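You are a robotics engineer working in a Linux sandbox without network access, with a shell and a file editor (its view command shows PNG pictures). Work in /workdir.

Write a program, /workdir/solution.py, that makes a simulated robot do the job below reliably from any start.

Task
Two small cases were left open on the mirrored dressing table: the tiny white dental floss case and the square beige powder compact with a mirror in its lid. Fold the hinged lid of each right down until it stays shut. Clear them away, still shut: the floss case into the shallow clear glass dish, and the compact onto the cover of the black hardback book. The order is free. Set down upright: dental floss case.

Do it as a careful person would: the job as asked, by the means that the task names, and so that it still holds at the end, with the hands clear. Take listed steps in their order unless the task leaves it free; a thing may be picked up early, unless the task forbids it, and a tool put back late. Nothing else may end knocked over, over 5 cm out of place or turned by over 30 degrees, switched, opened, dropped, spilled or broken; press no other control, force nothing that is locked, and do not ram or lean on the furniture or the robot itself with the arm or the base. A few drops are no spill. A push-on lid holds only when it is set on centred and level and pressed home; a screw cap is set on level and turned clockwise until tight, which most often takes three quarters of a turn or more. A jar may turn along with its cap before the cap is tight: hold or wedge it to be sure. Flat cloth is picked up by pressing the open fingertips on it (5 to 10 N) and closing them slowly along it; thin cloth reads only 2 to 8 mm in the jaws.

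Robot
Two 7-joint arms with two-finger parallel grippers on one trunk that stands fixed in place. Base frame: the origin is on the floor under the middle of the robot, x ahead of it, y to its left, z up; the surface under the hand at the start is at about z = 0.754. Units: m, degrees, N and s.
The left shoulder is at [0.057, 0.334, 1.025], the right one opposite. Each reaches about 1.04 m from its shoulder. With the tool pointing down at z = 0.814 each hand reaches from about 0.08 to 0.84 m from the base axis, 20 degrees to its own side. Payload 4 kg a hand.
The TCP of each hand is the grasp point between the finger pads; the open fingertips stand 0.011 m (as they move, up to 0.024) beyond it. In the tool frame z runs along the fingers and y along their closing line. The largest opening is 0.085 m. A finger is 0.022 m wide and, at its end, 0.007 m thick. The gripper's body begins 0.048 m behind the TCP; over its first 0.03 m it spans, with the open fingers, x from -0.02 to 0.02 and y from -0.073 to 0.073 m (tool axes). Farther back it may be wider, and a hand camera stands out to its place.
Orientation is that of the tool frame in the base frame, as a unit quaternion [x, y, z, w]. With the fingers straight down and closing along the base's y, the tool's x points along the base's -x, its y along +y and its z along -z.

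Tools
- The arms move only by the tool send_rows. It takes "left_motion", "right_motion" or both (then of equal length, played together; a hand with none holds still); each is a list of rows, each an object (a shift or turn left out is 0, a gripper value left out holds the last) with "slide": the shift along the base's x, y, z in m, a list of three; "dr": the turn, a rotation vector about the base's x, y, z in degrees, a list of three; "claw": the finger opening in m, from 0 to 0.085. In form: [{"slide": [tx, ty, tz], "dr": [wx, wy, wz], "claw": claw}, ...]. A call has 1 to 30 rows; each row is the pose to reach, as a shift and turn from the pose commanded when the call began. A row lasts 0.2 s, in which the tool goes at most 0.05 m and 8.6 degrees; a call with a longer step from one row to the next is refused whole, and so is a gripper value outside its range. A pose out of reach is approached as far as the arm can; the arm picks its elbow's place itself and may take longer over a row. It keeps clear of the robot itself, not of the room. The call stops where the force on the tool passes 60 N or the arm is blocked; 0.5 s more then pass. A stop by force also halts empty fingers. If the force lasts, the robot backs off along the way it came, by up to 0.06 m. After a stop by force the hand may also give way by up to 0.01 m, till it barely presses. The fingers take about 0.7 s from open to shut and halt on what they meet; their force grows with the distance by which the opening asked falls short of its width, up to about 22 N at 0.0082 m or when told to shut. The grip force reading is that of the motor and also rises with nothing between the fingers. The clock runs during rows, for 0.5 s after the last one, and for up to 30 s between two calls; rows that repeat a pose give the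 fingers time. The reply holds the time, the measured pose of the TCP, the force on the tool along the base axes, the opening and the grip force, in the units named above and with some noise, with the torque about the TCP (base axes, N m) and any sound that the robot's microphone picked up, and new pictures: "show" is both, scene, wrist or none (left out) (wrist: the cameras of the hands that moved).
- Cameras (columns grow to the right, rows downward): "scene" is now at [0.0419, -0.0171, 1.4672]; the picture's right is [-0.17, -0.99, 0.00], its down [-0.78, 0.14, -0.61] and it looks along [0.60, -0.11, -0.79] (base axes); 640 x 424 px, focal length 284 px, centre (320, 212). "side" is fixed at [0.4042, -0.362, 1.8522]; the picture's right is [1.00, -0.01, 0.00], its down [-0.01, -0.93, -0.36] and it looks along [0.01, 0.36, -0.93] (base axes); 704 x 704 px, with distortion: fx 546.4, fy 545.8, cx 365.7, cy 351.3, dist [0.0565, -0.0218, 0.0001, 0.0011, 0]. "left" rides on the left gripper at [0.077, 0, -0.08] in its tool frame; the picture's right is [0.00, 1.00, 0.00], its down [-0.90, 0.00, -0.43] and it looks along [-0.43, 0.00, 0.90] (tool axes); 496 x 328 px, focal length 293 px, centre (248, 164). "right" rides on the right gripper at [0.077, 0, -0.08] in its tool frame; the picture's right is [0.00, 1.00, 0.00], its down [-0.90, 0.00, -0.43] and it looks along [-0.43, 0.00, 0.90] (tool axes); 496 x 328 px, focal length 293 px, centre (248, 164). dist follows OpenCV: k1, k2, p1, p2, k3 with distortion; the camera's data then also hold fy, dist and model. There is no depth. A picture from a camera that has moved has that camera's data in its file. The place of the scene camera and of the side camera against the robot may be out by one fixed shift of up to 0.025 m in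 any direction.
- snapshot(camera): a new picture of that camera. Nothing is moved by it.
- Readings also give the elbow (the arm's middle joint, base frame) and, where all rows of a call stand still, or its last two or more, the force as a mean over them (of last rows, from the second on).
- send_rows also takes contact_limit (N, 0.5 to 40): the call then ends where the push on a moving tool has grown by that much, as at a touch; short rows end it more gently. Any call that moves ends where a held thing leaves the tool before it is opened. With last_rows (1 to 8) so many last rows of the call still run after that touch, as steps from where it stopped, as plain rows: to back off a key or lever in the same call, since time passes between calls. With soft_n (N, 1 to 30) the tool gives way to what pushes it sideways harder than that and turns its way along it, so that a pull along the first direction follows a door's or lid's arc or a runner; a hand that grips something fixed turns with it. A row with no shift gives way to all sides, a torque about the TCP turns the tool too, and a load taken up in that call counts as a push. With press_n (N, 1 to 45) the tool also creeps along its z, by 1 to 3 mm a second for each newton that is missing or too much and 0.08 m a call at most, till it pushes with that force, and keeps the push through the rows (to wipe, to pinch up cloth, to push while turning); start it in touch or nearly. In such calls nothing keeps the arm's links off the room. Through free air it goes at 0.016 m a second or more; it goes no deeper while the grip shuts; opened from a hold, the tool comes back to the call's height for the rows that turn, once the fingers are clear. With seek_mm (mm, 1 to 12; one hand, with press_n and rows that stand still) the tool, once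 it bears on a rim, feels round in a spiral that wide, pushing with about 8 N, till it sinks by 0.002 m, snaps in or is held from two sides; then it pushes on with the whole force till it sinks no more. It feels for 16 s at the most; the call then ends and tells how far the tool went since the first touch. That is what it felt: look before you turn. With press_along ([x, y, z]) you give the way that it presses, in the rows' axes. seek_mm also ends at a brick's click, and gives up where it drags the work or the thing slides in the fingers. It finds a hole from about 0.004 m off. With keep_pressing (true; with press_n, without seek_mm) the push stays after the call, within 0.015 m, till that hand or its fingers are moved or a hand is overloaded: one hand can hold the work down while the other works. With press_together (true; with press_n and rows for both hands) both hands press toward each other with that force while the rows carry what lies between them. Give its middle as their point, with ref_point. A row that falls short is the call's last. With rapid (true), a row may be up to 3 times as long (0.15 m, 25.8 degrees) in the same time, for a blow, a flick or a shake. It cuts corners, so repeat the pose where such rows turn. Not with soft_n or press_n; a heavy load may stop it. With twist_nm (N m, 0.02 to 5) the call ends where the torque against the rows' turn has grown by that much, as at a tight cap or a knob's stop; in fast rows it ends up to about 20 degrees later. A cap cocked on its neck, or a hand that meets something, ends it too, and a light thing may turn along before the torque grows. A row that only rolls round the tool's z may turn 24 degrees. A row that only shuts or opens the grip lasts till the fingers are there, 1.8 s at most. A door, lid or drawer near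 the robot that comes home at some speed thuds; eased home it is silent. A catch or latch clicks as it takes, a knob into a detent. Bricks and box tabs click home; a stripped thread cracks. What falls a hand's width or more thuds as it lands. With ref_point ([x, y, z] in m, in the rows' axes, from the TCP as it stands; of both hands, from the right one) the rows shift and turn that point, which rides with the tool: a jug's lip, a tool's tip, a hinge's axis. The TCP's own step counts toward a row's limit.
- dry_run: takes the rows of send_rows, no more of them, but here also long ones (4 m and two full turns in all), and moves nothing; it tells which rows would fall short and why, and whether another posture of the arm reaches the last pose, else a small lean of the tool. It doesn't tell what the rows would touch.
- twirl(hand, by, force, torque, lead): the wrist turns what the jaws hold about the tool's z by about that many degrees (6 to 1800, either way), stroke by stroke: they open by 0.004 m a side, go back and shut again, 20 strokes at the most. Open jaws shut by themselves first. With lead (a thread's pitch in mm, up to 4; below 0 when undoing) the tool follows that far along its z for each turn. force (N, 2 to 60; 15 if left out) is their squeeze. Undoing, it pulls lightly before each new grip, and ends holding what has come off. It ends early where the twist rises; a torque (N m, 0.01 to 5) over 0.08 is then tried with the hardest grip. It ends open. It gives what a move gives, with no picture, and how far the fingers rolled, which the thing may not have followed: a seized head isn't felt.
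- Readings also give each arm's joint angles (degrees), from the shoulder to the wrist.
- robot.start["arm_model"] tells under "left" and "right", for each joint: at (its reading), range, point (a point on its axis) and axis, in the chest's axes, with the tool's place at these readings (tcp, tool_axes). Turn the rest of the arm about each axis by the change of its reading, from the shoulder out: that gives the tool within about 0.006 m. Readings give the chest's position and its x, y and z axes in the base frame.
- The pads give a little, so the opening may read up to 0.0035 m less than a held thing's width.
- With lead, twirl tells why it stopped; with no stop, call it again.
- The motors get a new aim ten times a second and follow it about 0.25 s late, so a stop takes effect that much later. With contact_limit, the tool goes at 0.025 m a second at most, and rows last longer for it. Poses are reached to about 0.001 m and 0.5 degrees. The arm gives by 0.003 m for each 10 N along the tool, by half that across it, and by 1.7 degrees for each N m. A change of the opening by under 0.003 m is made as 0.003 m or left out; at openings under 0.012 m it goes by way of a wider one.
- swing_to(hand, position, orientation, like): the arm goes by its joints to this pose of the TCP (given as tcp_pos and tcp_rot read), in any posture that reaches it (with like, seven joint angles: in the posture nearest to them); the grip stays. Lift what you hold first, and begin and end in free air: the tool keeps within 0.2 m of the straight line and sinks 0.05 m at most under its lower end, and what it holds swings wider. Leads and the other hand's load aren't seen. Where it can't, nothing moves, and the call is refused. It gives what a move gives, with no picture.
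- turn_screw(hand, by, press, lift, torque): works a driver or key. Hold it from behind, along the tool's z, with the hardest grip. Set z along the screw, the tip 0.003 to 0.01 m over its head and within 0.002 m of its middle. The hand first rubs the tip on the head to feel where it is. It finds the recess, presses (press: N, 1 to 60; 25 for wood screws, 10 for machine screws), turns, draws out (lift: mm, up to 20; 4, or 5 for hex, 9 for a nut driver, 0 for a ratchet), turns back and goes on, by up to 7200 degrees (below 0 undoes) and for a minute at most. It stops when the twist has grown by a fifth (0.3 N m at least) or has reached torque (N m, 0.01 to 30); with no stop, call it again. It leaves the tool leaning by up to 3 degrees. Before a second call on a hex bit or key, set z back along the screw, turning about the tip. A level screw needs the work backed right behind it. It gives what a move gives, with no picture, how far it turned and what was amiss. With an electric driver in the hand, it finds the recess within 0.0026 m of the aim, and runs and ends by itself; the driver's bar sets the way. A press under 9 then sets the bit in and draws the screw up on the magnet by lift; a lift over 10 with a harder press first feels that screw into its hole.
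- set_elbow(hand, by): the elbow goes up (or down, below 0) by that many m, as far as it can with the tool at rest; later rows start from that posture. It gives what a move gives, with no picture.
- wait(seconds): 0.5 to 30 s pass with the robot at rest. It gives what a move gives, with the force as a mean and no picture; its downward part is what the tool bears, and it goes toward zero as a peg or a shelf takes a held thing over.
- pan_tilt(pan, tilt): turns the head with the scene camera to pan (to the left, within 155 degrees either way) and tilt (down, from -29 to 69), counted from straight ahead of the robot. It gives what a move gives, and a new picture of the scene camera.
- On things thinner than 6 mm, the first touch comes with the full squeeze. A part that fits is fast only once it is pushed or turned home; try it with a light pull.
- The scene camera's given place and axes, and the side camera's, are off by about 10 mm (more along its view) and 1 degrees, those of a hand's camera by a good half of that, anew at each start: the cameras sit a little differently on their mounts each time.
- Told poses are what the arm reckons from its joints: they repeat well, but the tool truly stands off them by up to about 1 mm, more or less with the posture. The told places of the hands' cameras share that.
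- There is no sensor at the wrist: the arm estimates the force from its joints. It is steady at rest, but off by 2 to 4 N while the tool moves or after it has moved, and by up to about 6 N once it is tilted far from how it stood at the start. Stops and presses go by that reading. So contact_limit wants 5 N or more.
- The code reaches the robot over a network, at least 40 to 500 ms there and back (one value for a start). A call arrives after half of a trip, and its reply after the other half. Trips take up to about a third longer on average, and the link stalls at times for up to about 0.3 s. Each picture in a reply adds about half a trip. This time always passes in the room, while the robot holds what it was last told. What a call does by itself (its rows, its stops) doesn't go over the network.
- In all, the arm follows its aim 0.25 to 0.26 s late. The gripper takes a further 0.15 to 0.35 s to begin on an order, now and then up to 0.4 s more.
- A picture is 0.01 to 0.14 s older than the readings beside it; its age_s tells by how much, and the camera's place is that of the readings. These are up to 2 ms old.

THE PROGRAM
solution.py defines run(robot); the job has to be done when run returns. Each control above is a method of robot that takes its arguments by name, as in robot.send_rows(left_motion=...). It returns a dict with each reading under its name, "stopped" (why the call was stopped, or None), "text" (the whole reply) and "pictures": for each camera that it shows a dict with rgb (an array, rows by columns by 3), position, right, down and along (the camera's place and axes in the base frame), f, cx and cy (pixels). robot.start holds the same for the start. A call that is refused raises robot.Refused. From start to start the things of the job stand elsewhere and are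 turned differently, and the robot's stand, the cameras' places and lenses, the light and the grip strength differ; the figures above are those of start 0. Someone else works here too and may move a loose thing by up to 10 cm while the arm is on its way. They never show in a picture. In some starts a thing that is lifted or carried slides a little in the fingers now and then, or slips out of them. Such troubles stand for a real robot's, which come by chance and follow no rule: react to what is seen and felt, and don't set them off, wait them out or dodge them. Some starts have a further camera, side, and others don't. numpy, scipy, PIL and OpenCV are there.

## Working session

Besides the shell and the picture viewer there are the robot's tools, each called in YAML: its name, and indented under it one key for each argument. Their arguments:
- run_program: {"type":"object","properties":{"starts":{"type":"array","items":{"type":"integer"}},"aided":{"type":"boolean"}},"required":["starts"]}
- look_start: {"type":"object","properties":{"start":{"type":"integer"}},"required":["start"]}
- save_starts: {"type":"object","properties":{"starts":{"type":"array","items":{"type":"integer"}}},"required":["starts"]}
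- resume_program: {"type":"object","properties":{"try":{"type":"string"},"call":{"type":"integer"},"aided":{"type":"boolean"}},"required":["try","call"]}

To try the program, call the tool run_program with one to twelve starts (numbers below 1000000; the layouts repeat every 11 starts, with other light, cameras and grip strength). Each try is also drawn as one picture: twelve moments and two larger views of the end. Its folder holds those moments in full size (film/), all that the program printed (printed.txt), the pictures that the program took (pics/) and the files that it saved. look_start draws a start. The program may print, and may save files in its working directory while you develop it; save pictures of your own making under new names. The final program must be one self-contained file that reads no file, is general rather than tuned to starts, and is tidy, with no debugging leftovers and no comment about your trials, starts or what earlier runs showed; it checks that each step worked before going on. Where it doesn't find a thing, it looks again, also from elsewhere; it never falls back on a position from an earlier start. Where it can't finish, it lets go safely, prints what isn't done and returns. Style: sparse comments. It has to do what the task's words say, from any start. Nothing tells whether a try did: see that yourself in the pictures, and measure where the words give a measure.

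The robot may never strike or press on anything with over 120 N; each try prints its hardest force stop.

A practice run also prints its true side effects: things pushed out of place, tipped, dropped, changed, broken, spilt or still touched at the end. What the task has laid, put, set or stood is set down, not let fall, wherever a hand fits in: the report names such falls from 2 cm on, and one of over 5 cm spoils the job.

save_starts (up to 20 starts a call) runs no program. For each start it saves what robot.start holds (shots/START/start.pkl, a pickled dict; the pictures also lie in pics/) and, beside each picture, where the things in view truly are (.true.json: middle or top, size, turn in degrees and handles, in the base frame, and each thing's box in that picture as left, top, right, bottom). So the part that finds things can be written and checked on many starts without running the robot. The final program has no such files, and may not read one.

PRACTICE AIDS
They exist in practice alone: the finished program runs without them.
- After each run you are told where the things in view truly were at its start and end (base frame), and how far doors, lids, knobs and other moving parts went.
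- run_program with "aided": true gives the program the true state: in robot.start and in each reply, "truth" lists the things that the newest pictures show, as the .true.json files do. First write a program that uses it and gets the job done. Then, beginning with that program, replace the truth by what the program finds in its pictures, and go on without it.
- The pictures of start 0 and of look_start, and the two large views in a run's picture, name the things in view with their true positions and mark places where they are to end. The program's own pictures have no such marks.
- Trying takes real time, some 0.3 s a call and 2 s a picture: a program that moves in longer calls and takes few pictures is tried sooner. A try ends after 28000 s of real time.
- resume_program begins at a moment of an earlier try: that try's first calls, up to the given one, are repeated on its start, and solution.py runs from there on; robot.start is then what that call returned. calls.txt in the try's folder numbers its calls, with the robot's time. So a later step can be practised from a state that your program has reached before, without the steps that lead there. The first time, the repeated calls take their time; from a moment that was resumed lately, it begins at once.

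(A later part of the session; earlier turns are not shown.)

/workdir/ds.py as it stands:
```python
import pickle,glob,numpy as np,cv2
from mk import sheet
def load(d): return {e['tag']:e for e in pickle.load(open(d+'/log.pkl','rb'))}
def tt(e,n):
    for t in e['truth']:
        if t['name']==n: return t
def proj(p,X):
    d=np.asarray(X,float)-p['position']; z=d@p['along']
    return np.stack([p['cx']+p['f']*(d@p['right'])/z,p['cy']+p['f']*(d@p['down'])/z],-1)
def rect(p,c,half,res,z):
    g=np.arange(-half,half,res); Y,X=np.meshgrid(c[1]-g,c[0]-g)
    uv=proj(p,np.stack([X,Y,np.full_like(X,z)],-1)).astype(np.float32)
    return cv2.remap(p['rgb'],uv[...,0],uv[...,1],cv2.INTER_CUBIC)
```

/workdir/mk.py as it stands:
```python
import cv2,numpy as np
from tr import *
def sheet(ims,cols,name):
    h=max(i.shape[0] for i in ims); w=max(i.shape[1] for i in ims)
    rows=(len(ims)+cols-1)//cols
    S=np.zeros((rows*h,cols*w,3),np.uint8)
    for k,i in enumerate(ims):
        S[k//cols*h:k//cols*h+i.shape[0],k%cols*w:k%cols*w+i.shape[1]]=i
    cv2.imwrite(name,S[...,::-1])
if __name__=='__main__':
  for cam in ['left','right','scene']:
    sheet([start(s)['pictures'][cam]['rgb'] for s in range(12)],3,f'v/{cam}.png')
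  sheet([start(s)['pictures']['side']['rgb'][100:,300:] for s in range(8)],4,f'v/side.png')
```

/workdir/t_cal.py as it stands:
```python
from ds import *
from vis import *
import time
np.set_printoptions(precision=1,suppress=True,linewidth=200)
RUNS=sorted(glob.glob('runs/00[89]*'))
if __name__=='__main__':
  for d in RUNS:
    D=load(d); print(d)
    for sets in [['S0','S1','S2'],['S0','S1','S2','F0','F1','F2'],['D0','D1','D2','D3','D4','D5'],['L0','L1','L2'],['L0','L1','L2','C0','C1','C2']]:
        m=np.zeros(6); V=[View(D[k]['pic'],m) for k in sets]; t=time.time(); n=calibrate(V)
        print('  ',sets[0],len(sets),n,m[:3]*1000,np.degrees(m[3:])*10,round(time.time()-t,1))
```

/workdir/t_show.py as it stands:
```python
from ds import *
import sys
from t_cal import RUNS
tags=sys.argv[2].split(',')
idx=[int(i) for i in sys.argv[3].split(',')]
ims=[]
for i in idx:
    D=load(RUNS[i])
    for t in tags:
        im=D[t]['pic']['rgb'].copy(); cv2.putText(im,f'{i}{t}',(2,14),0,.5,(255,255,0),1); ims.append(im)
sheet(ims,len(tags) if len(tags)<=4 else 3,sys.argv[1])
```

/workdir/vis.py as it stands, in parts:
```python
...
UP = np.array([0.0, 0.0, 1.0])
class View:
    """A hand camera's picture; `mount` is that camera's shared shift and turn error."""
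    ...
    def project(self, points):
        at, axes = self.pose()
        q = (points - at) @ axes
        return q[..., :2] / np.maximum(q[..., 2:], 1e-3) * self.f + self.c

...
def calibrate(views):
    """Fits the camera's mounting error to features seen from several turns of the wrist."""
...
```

View /workdir/v/a.png

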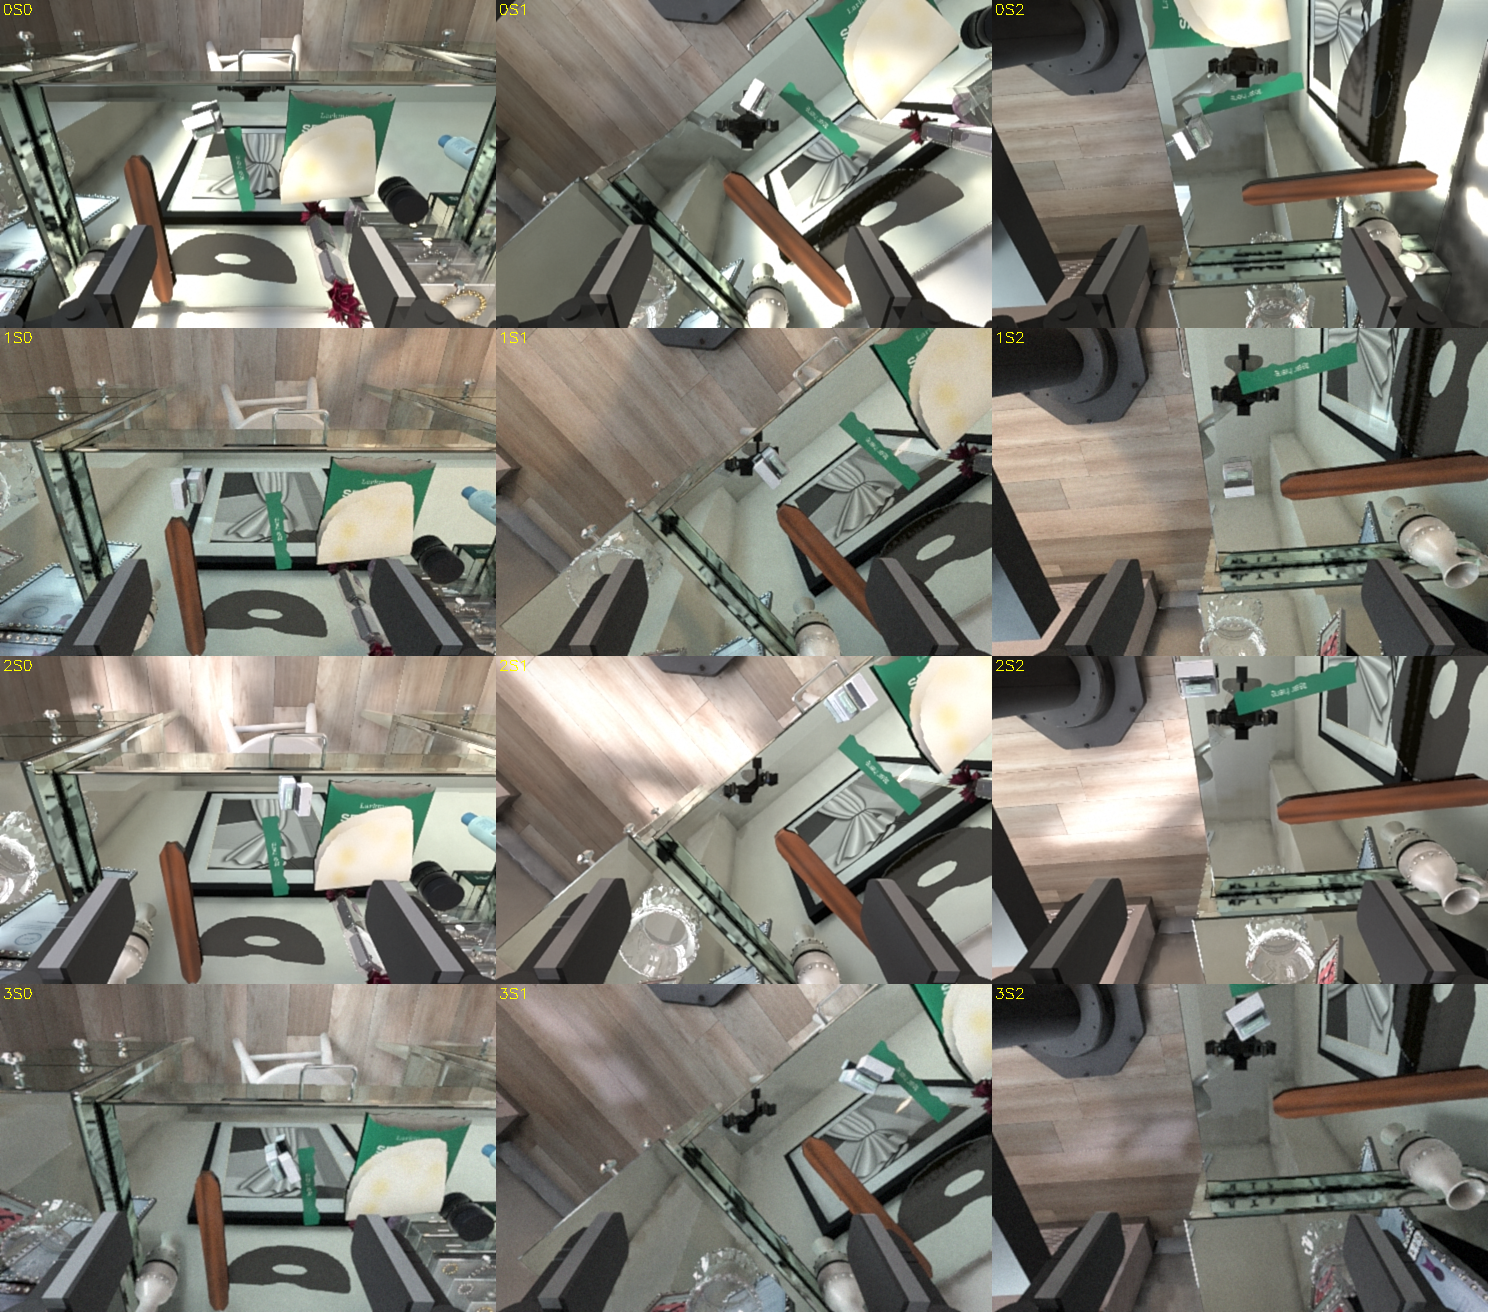

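View /workdir/v/b.png

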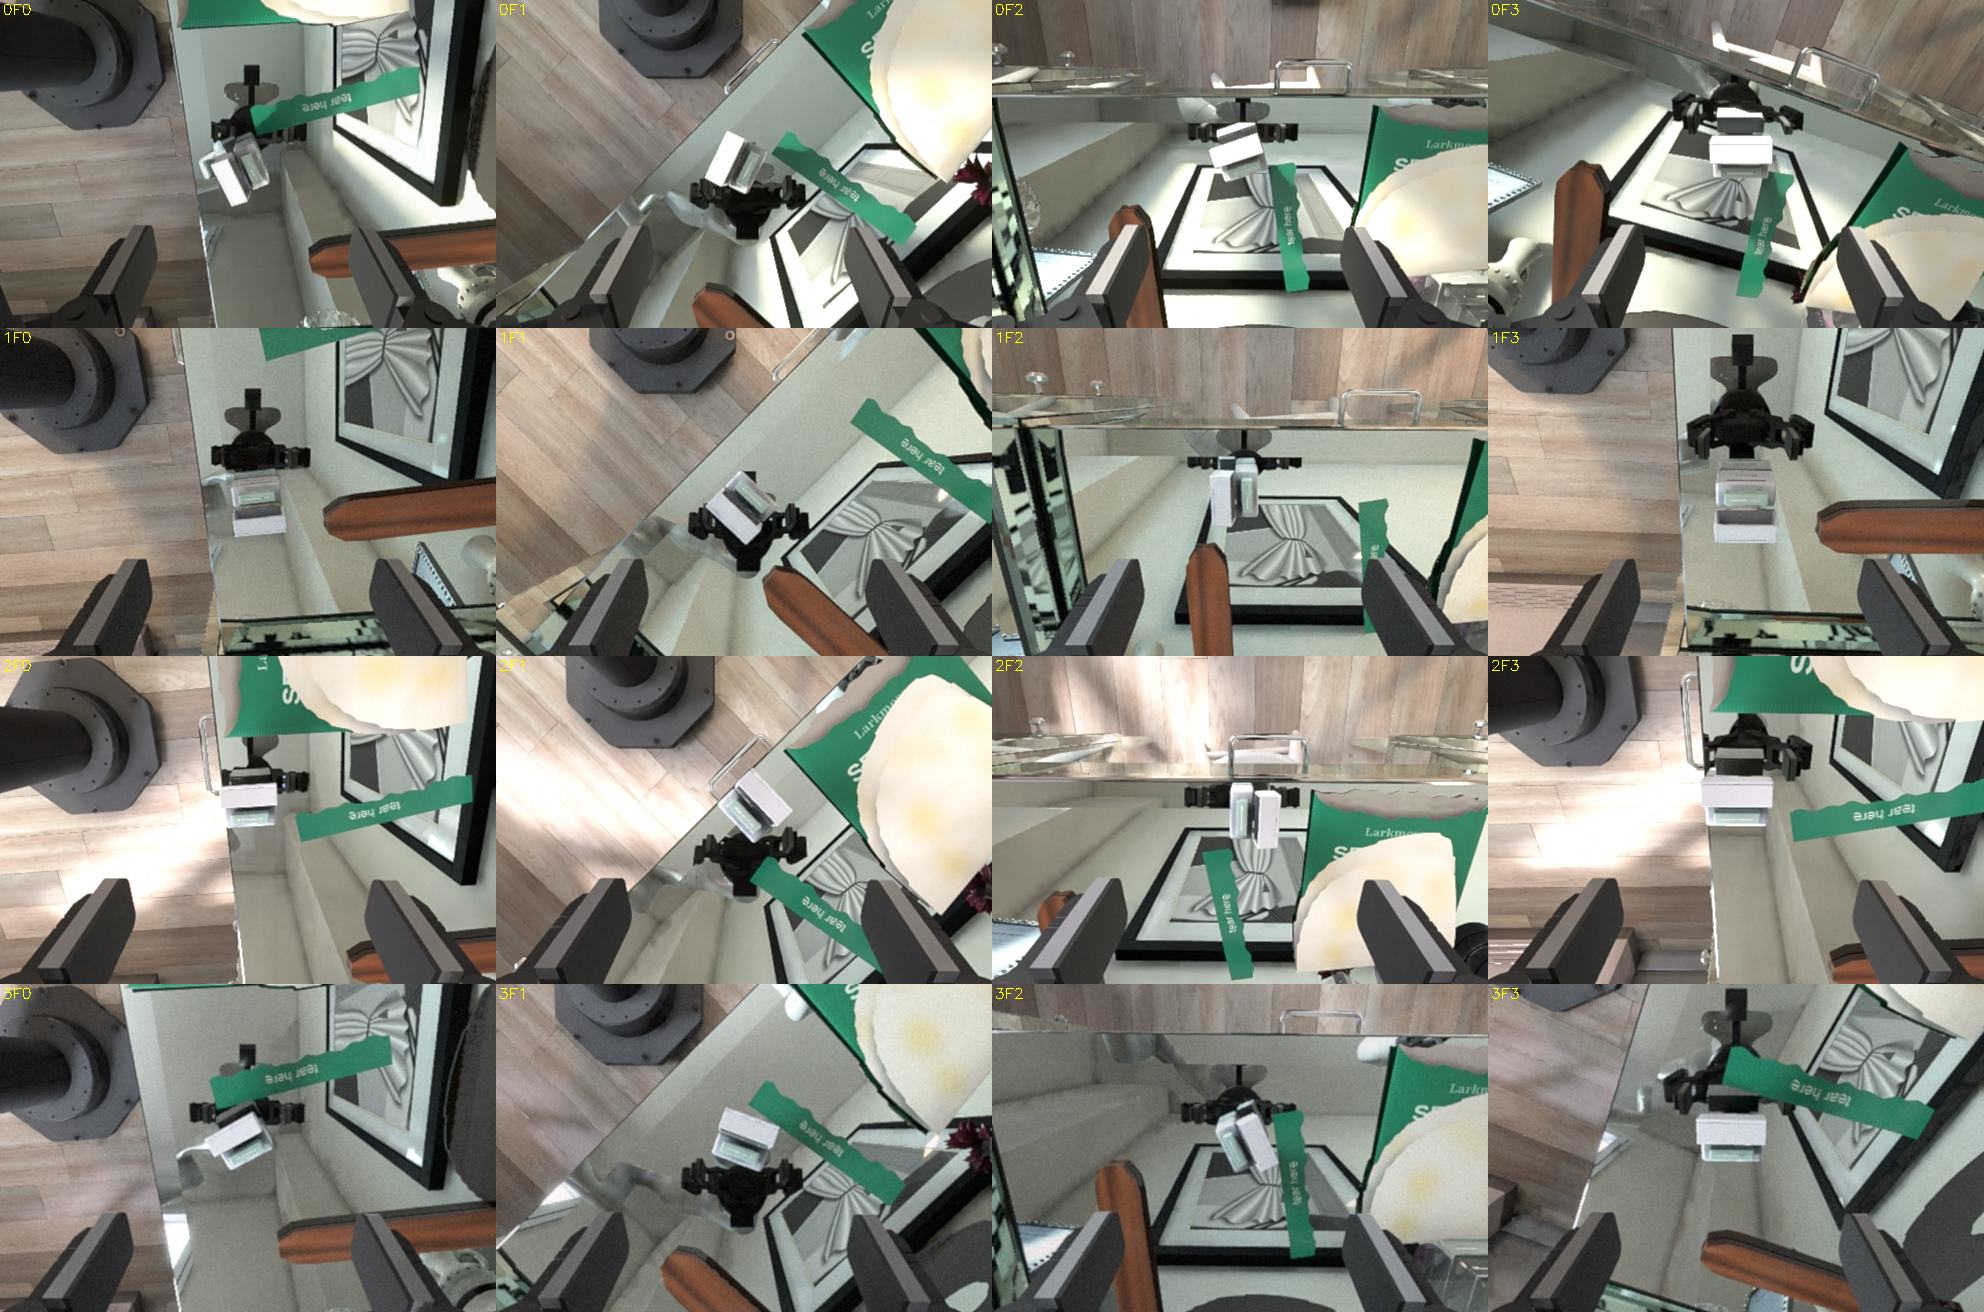

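```bash
cd /workdir && cat > mkcal.py <<'E'
from ds import *
from vis import *
from t_cal import RUNS
import pickle
out={}
for d in RUNS:
    D=load(d); o={}
    for k,sets in dict(SF=['S0','S1','S2','F0','F1','F2','F3'],R=['S0','S1','S2','F0','F1','F2','F3','D0','D1','D2','D3','D4','D5'],S=['S0','S1','S2'],L3=['L0','L1','L2'],L=['L0','L1','L2','C0','C1','C2','B0','B1']).items():
        m=np.zeros(6); V=[View(D[t]['pic'],m) for t in sets]; n=calibrate(V); o[k]=m
        print(d,k,n,np.round(m[:3]*1000,1),np.round(np.degrees(m[3:]),2))
    out[d]=o
pickle.dump(out,open('cal.pkl','wb'))
E
python3 mkcal.py
cat > t_f.py <<'E'
from ds import *
from vis import *
from t_cal import RUNS
import sys
C=pickle.load(open('cal.pkl','rb'))
def boxe(lo,hi):
    P=np.array([[x,y,z] for x in (lo[0],hi[0]) for y in (lo[1],hi[1]) for z in (lo[2],hi[2])])
    return [(P[i],P[j]) for i in range(8) for j in range(i) if bin(i^j).count('1')==1]
ims=[]
for i in [int(a) for a in sys.argv[1].split(',')]:
    d=RUNS[i]; D=load(d)
    for tag in ['F0','F1','F2','F3']:
        v=View(D[tag]['pic'],C[d]['R']); t=tt(D[tag],'dental floss case'); c=np.array(t['centre']); c[2]=.754
        y=np.radians(t['yaw']); fr=np.array([np.sin(y),-np.cos(y),0]); ax=np.cross(UP,fr); A=np.array([fr,ax,UP])
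        uv=v.project(c+UP*.02-fr*.006); S=5; o=np.round(uv).astype(int)-48
        im=cv2.resize(v.rgb[o[1]:o[1]+96,o[0]:o[0]+96],None,fx=S,fy=S,interpolation=cv2.INTER_CUBIC)
        E=boxe([-.0075,-.017,0],[.0075,.017,.0213])
        Q=Rot.from_euler('y',-100.7,degrees=True); h=np.array([-.0075,0,.0213])
        E+=[(Q.apply(a)+h,Q.apply(b)+h) for a,b in boxe([0,-.017,0],[.015,.017,.013])]
        for a,b in E:
            p=[tuple(np.round(((v.project(c+q@A)-o+.5)*S-.5)*8).astype(int)) for q in (a,b)]
            cv2.line(im,p[0],p[1],(255,0,0),1,cv2.LINE_AA,3)
        ims.append(im)
sheet(ims,4,'v/a.png')
E
python3 t_f.py 0,1,2
```

```text
runs/008_start0 SF 699 [ -1.9  -3.8 -11.9] [-0.  -0.3 -0.3]
runs/008_start0 R 1460 [ -2.   -3.7 -12.6] [-0.  -0.2 -0.5]
runs/008_start0 S 61 [-0.3 -5.6 -5.1] [ 0.  -0.6  0.1]
runs/008_start0 L3 61 [ 8.9  0.2 -0.2] [-0.1  0.  -0.2]
runs/008_start0 L 534 [ 9.1 -1.8  3.5] [-0.4 -0.   0.1]
runs/008_start1 SF 887 [-3.4 -1.2  4.1] [ 0.  -0.1 -0.2]
runs/008_start1 R 1991 [-4.3 -1.8  3.2] [-0. -0.  0.]
runs/008_start1 S 77 [-2.6  1.   1. ] [ 0.2 -0.2 -0. ]
runs/008_start1 L3 112 [ 4.4 -2.5 -0.6] [-0.5 -0.7 -0.8]
runs/008_start1 L 996 [ 3.6 -2.   1.6] [-0.4 -0.6 -0.7]
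runs/008_start2 SF 996 [0.1 2.  8.8] [-0.1 -0.4 -0.3]
runs/008_start2 R 1889 [-0.   2.   8.4] [-0.1 -0.4 -0.3]
runs/008_start2 S 94 [0.7 3.2 7.8] [-0.1 -0.5 -0.2]
runs/008_start2 L3 83 [-0.9  2.   0.5] [-0.1  0.  -0.2]
runs/008_start2 L 990 [ -1.7  -0.4 -11.5] [-0.4  0.1  0. ]
runs/008_start3 SF 602 [ 2.3 -2.   1.7] [-0.3 -0.2 -0.5]
runs/008_start3 R 1116 [ 2.6 -1.8  2.5] [-0.3 -0.3 -0.3]
runs/008_start3 S 55 [ 3.   1.1 -2.4] [-0.2 -0.3 -0.4]
runs/008_start3 L3 63 [-1.6  0.5  0.1] [0.  0.3 0.3]
runs/008_start3 L 827 [ 1.9  0.2 -5.7] [-0.1  0.1  0.3]
runs/009_start15 SF 518 [0.8 2.1 0.3] [-0.1  0.5 -0. ]
runs/009_start15 R 1173 [-2.   1.3  1.7] [-0.1  0.6 -0. ]
runs/009_start15 S 47 [-1.2  5.3 -0.2] [ 0.1  0.8 -0.4]
runs/009_start15 L3 134 [ 1.7 -4.6  0.6] [-0.2 -0.3 -0.7]
runs/009_start15 L 1171 [ 0.5 -3.1  5.3] [-0.1 -0.1 -0.8]
runs/009_start16 SF 1179 [ 0.3 -0.1  9.7] [ 0.   0.3 -0.6]
runs/009_start16 R 2318 [0.4 0.  9.9] [ 0.   0.3 -0.5]
runs/009_start16 S 88 [2.5 3.2 5.3] [ 0.1 -0.  -0. ]
runs/009_start16 L3 56 [-5.6  0.7 -0.4] [-0.3  0.3  0.2]
runs/009_start16 L 647 [-7.4  2.  -2. ] [-0.2  0.4  0.1]
runs/009_start17 SF 574 [-5.6 -1.7  9.1] [ 0.2 -0.5 -0.2]
runs/009_start17 R 1159 [-5.4 -1.9 10. ] [ 0.2 -0.5 -0.1]
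runs/009_start17 S 23 [0. 0. 0.] [0. 0. 0.]
runs/009_start17 L3 103 [-1.1 -0.5  0.6] [-0.1 -0.3 -0.2]
runs/009_start17 L 1035 [-0.5  0.3  1.1] [-0.  -0.4 -0.6]
runs/009_start18 SF 987 [ 2.6 -2.7 -4.4] [ 0.7  0.3 -0.4]
runs/009_start18 R 1897 [ 2.4 -2.3 -3.3] [ 0.7  0.2 -0.1]
runs/009_start18 S 135 [ 2.5 -2.9 -7.9] [ 0.6  0.3 -0.5]
runs/009_start18 L3 82 [ 0.9 -2.7 -0.1] [ 0.7 -0.4 -0.5]
runs/009_start18 L 977 [ 0.4 -2.1 -2.1] [ 0.7 -0.3 -0.7]
runs/009_start19 SF 886 [ 0.3 -1.7  2.5] [0.  0.2 0.5]
runs/009_start19 R 1970 [ 0.2 -1.1  3.6] [0.1 0.3 0.5]
runs/009_start19 S 67 [-1.2 -2.1  3. ] [-0.   0.5  0.3]
runs/009_start19 L3 107 [1.1 3.1 1.2] [-0.4 -0.3 -0.2]
runs/009_start19 L 913 [3.4 3.7 7.1] [-0.3 -0.5  0.1]
runs/009_start21 SF 918 [-0.9 -2.7  0.4] [-0.   0.5  0.2]
runs/009_start21 R 2191 [-1.  -2.6  0. ] [0.  0.6 0.1]
runs/009_start21 S 115 [-0.9 -2.7  0.2] [-0.   0.5  0.2]
runs/009_start21 L3 93 [-1.4  6.   0.5] [0.9 0.3 0.6]
runs/009_start21 L 1146 [1.1 1.5 8.7] [0.7 0.1 0.5]
runs/009_start23 SF 1095 [-1.4 -3.4  5.4] [-0.5  0.7 -0.3]
runs/009_start23 R 2806 [-0.6 -2.9  4.8] [-0.5  0.7 -0.4]
runs/009_start23 S 103 [ 0.4 -1.9  4.5] [-0.3  0.4 -0.2]
runs/009_start23 L3 92 [1.2 3.2 0.9] [-0.1  0.5  0.2]
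runs/009_start23 L 929 [2.4 2.5 5. ] [-0.1  0.3  0.2]
runs/009_start9 SF 439 [-0.4  0.1 -4.7] [-0.2 -0.7 -0.2]
runs/009_start9 R 1200 [-0.5  0.4 -4.3] [-0.1 -0.7 -0.2]
runs/009_start9 S 68 [-0.7 -0.6 -1.4] [-0.1 -0.7 -0.1]
runs/009_start9 L3 94 [-0.3  0.   0.3] [0.4 0.2 0. ]
runs/009_start9 L 819 [-1.8 -1.2 -0.5] [ 0.3  0.3 -0.1]
```

View /workdir/v/a.png

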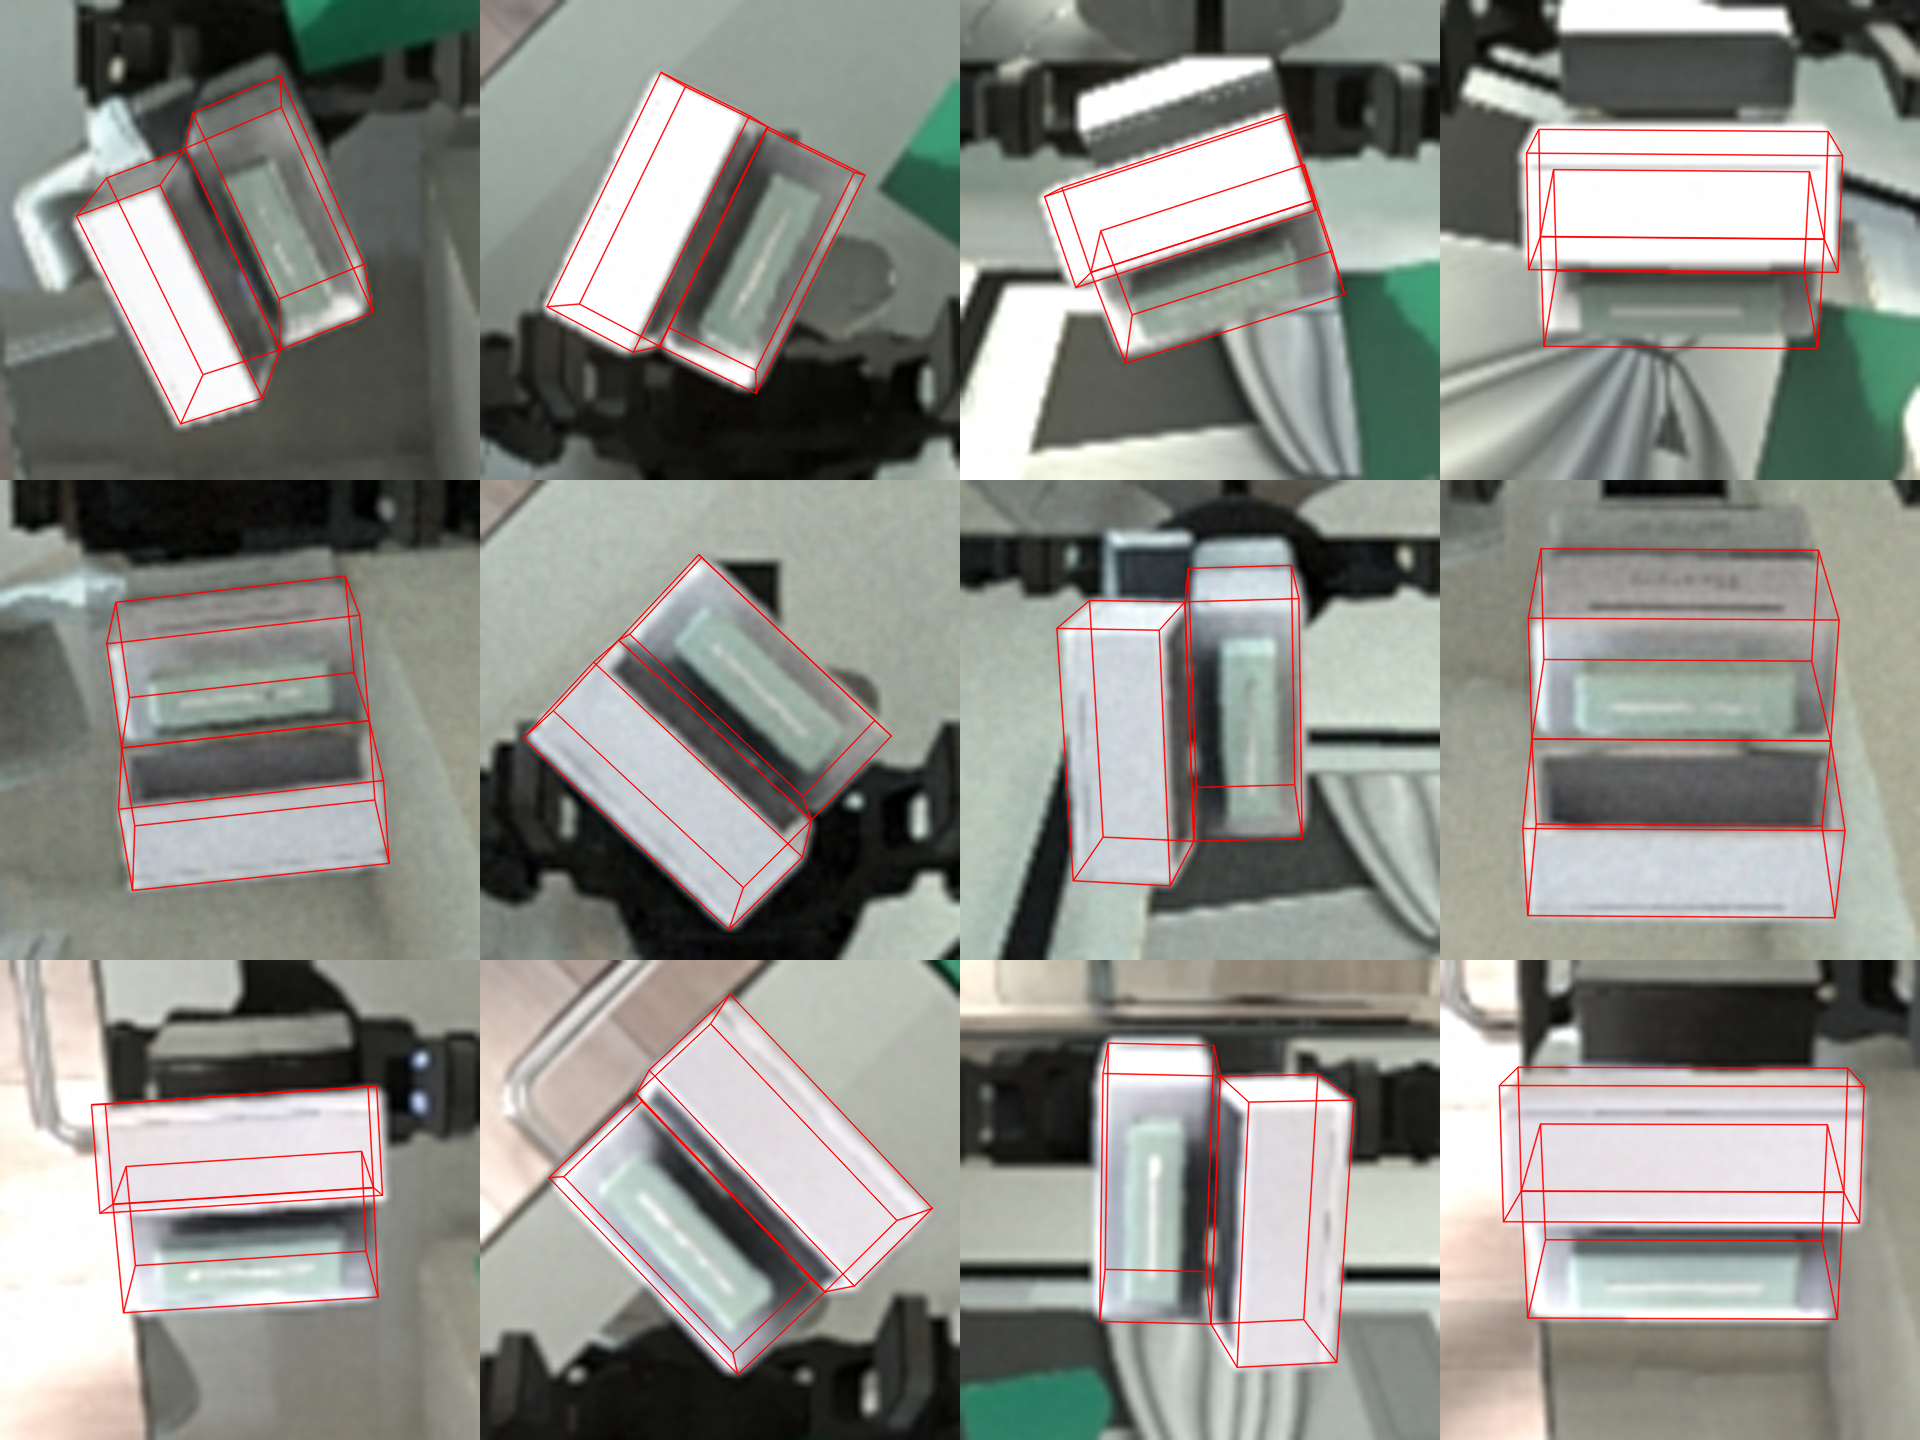

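```bash
cd /workdir && cat > t_r.py <<'E'
from ds import *
from vis import *
from t_cal import RUNS
import sys
C=pickle.load(open('cal.pkl','rb'))
ims=[]
for d in RUNS:
    D=load(d)
    xs=np.arange(.70,.38,-.001); ys=np.arange(.1,-.42,-.001)
    P=np.stack([*np.meshgrid(xs,ys,indexing='ij'),np.full((len(xs),len(ys)),.789)],-1)
    F=[]
    for tag in ['S0','S1','S2']:
        v=View(D[tag]['pic'],C[d]['S']); uv=v.project(P).astype(np.float32)
        F.append(cv2.remap(v.rgb,uv[...,0],uv[...,1],cv2.INTER_LINEAR,borderValue=(255,255,255)))
    ims.append(np.min(F,0))
sheet(ims,3,'v/a.png')
E
python3 t_r.py; python3 t_show.py v/b.png L0,L1,L2,C1 0,1,5,7
```

```text
(no output)
```

View /workdir/v/a.png

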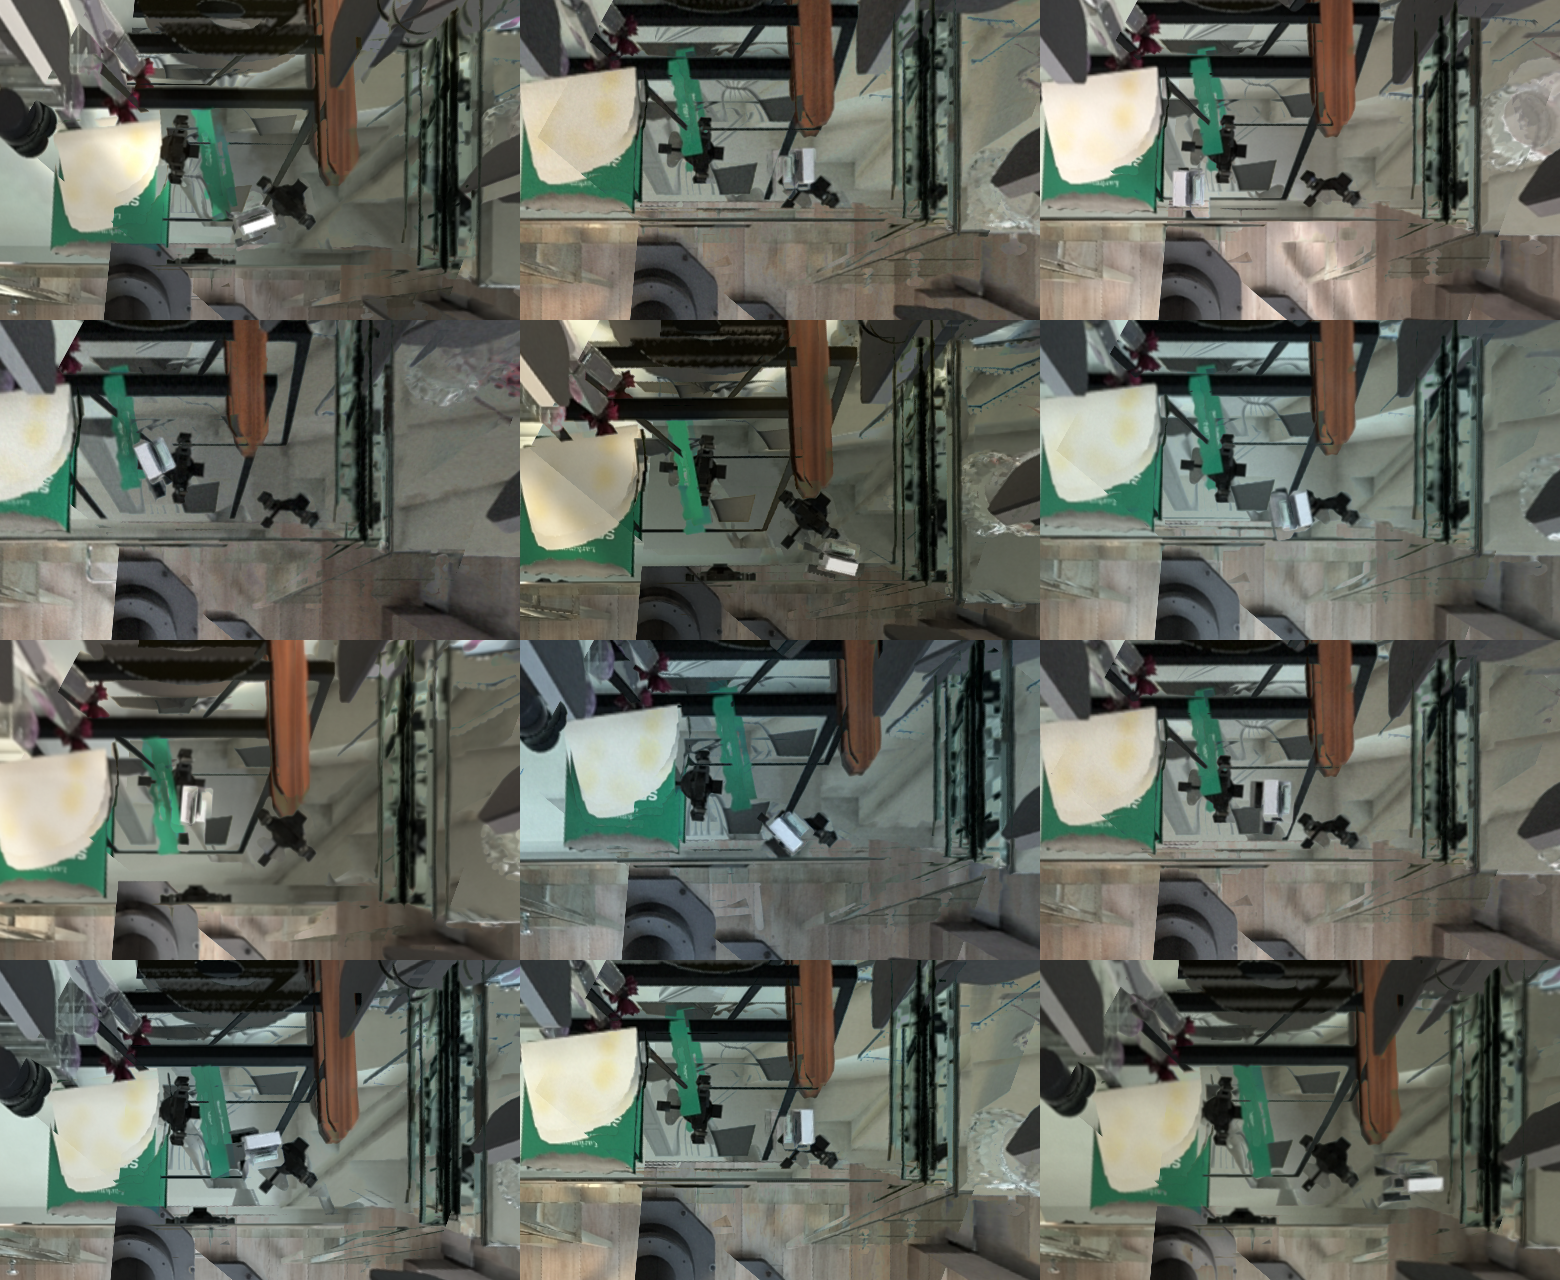

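View /workdir/v/b.png

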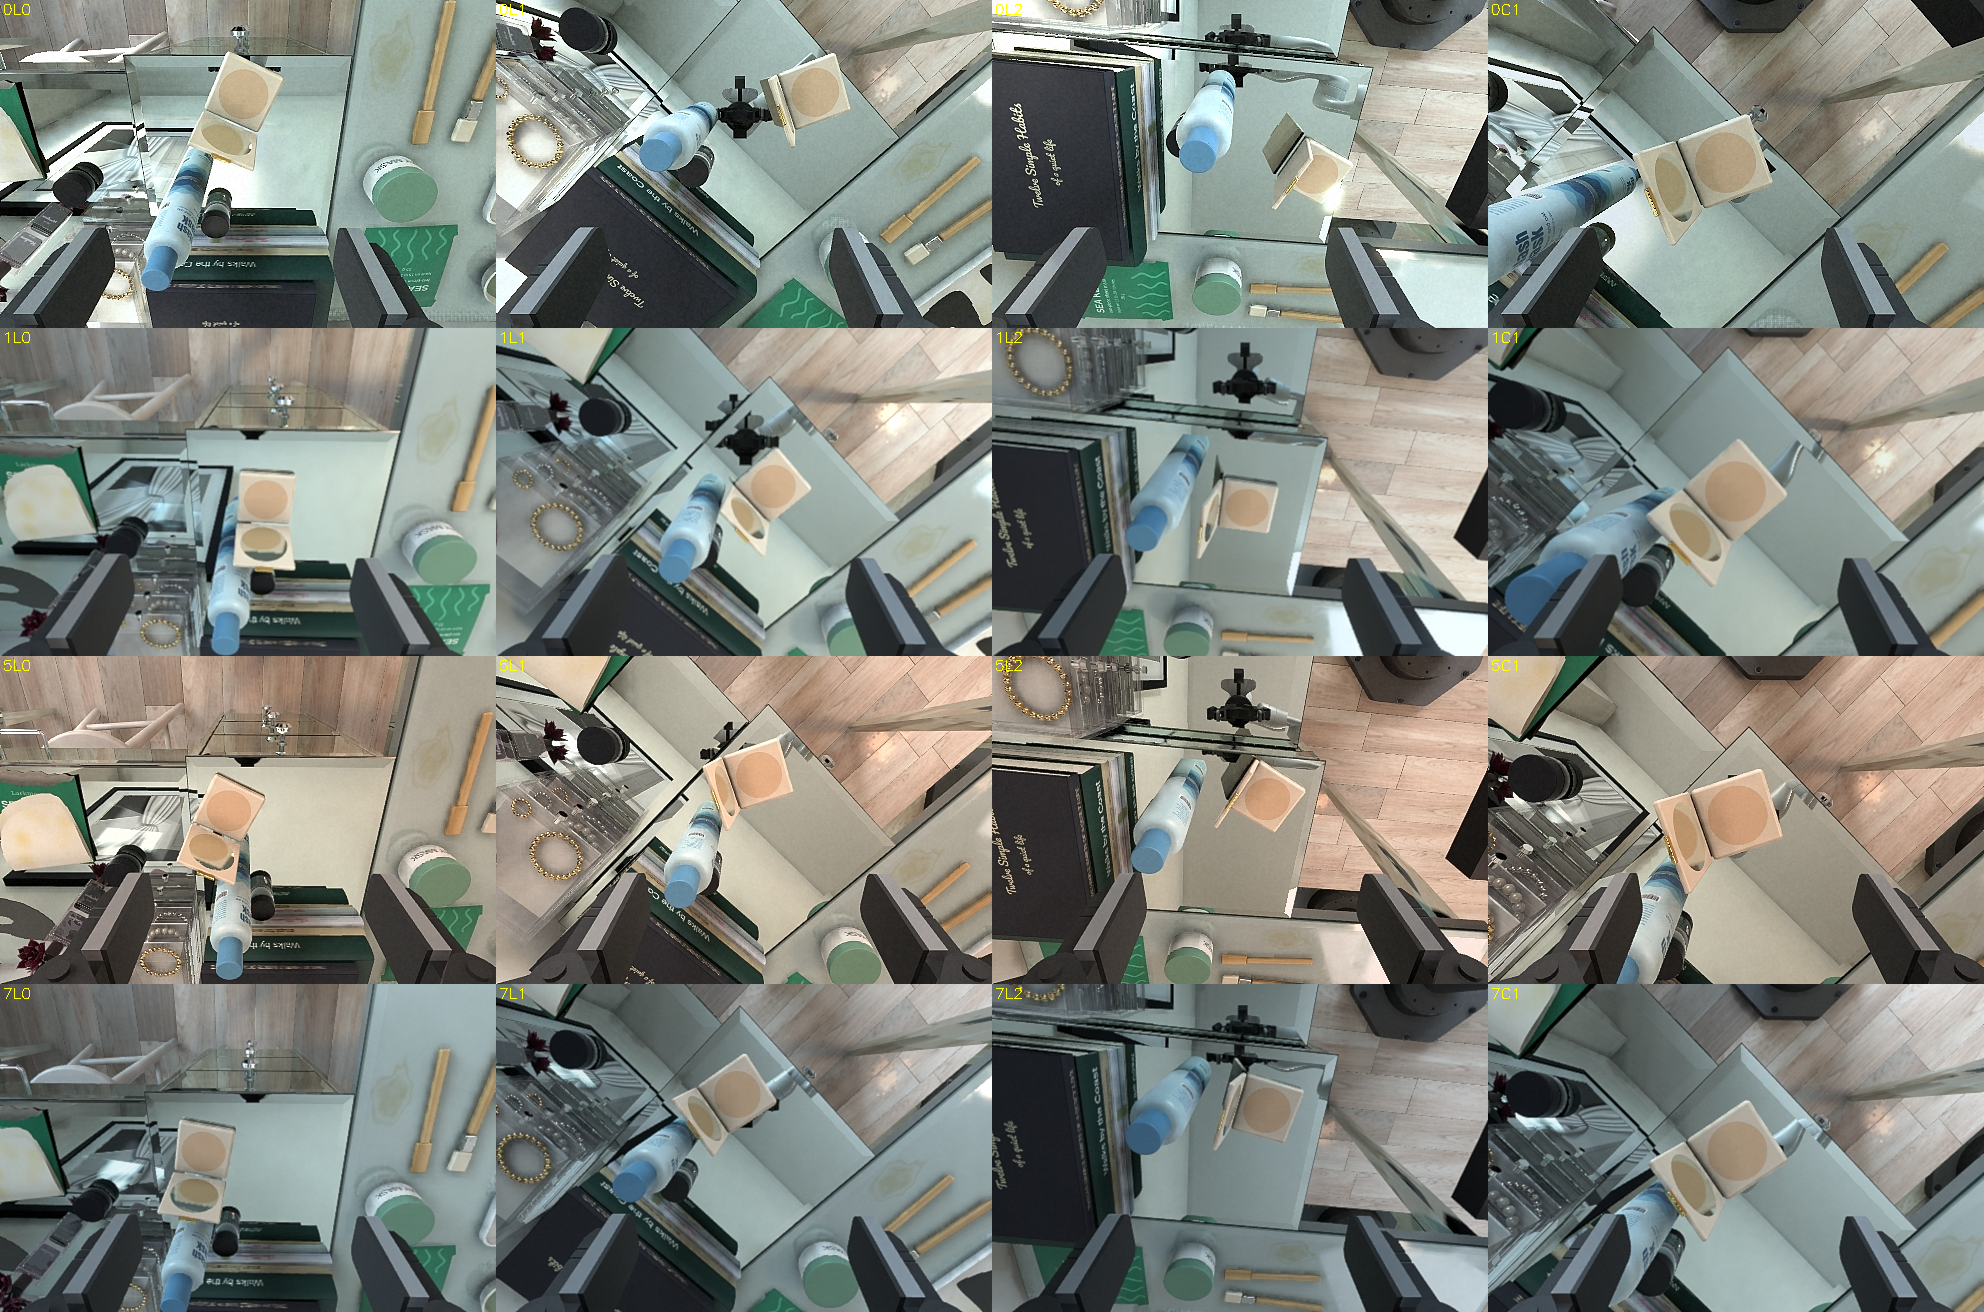

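```bash
cd /workdir && cat > t_d.py <<'E'
from ds import *
from vis import *
from t_cal import RUNS
import sys
C=pickle.load(open('cal.pkl','rb'))
ims=[]
for i in [0,1,3,4,6,7,9,11]:
    d=RUNS[i]; D=load(d)
    c=np.array(tt(D['D4'],'crystal dish')['centre'])
    g=np.arange(.065,-.065,-.0005)
    P=np.stack([*np.meshgrid(c[0]+g,c[1]+g,indexing='ij'),np.full((len(g),len(g)),.829)],-1)
    F=[]
    for tag in ['D0','D1','D2','D3','D4','D5']:
        v=View(D[tag]['pic'],C[d]['R']); uv=v.project(P).astype(np.float32)
        F.append(cv2.remap(v.rgb,uv[...,0],uv[...,1],cv2.INTER_CUBIC))
    ims+=F+[np.mean(F,0).astype(np.uint8)]
sheet(ims,7,'v/a.png')
E
python3 t_d.py; python3 t_show.py v/b.png D0,D1,D2,D4 0,1,3,7
```

```text
(no output)
```

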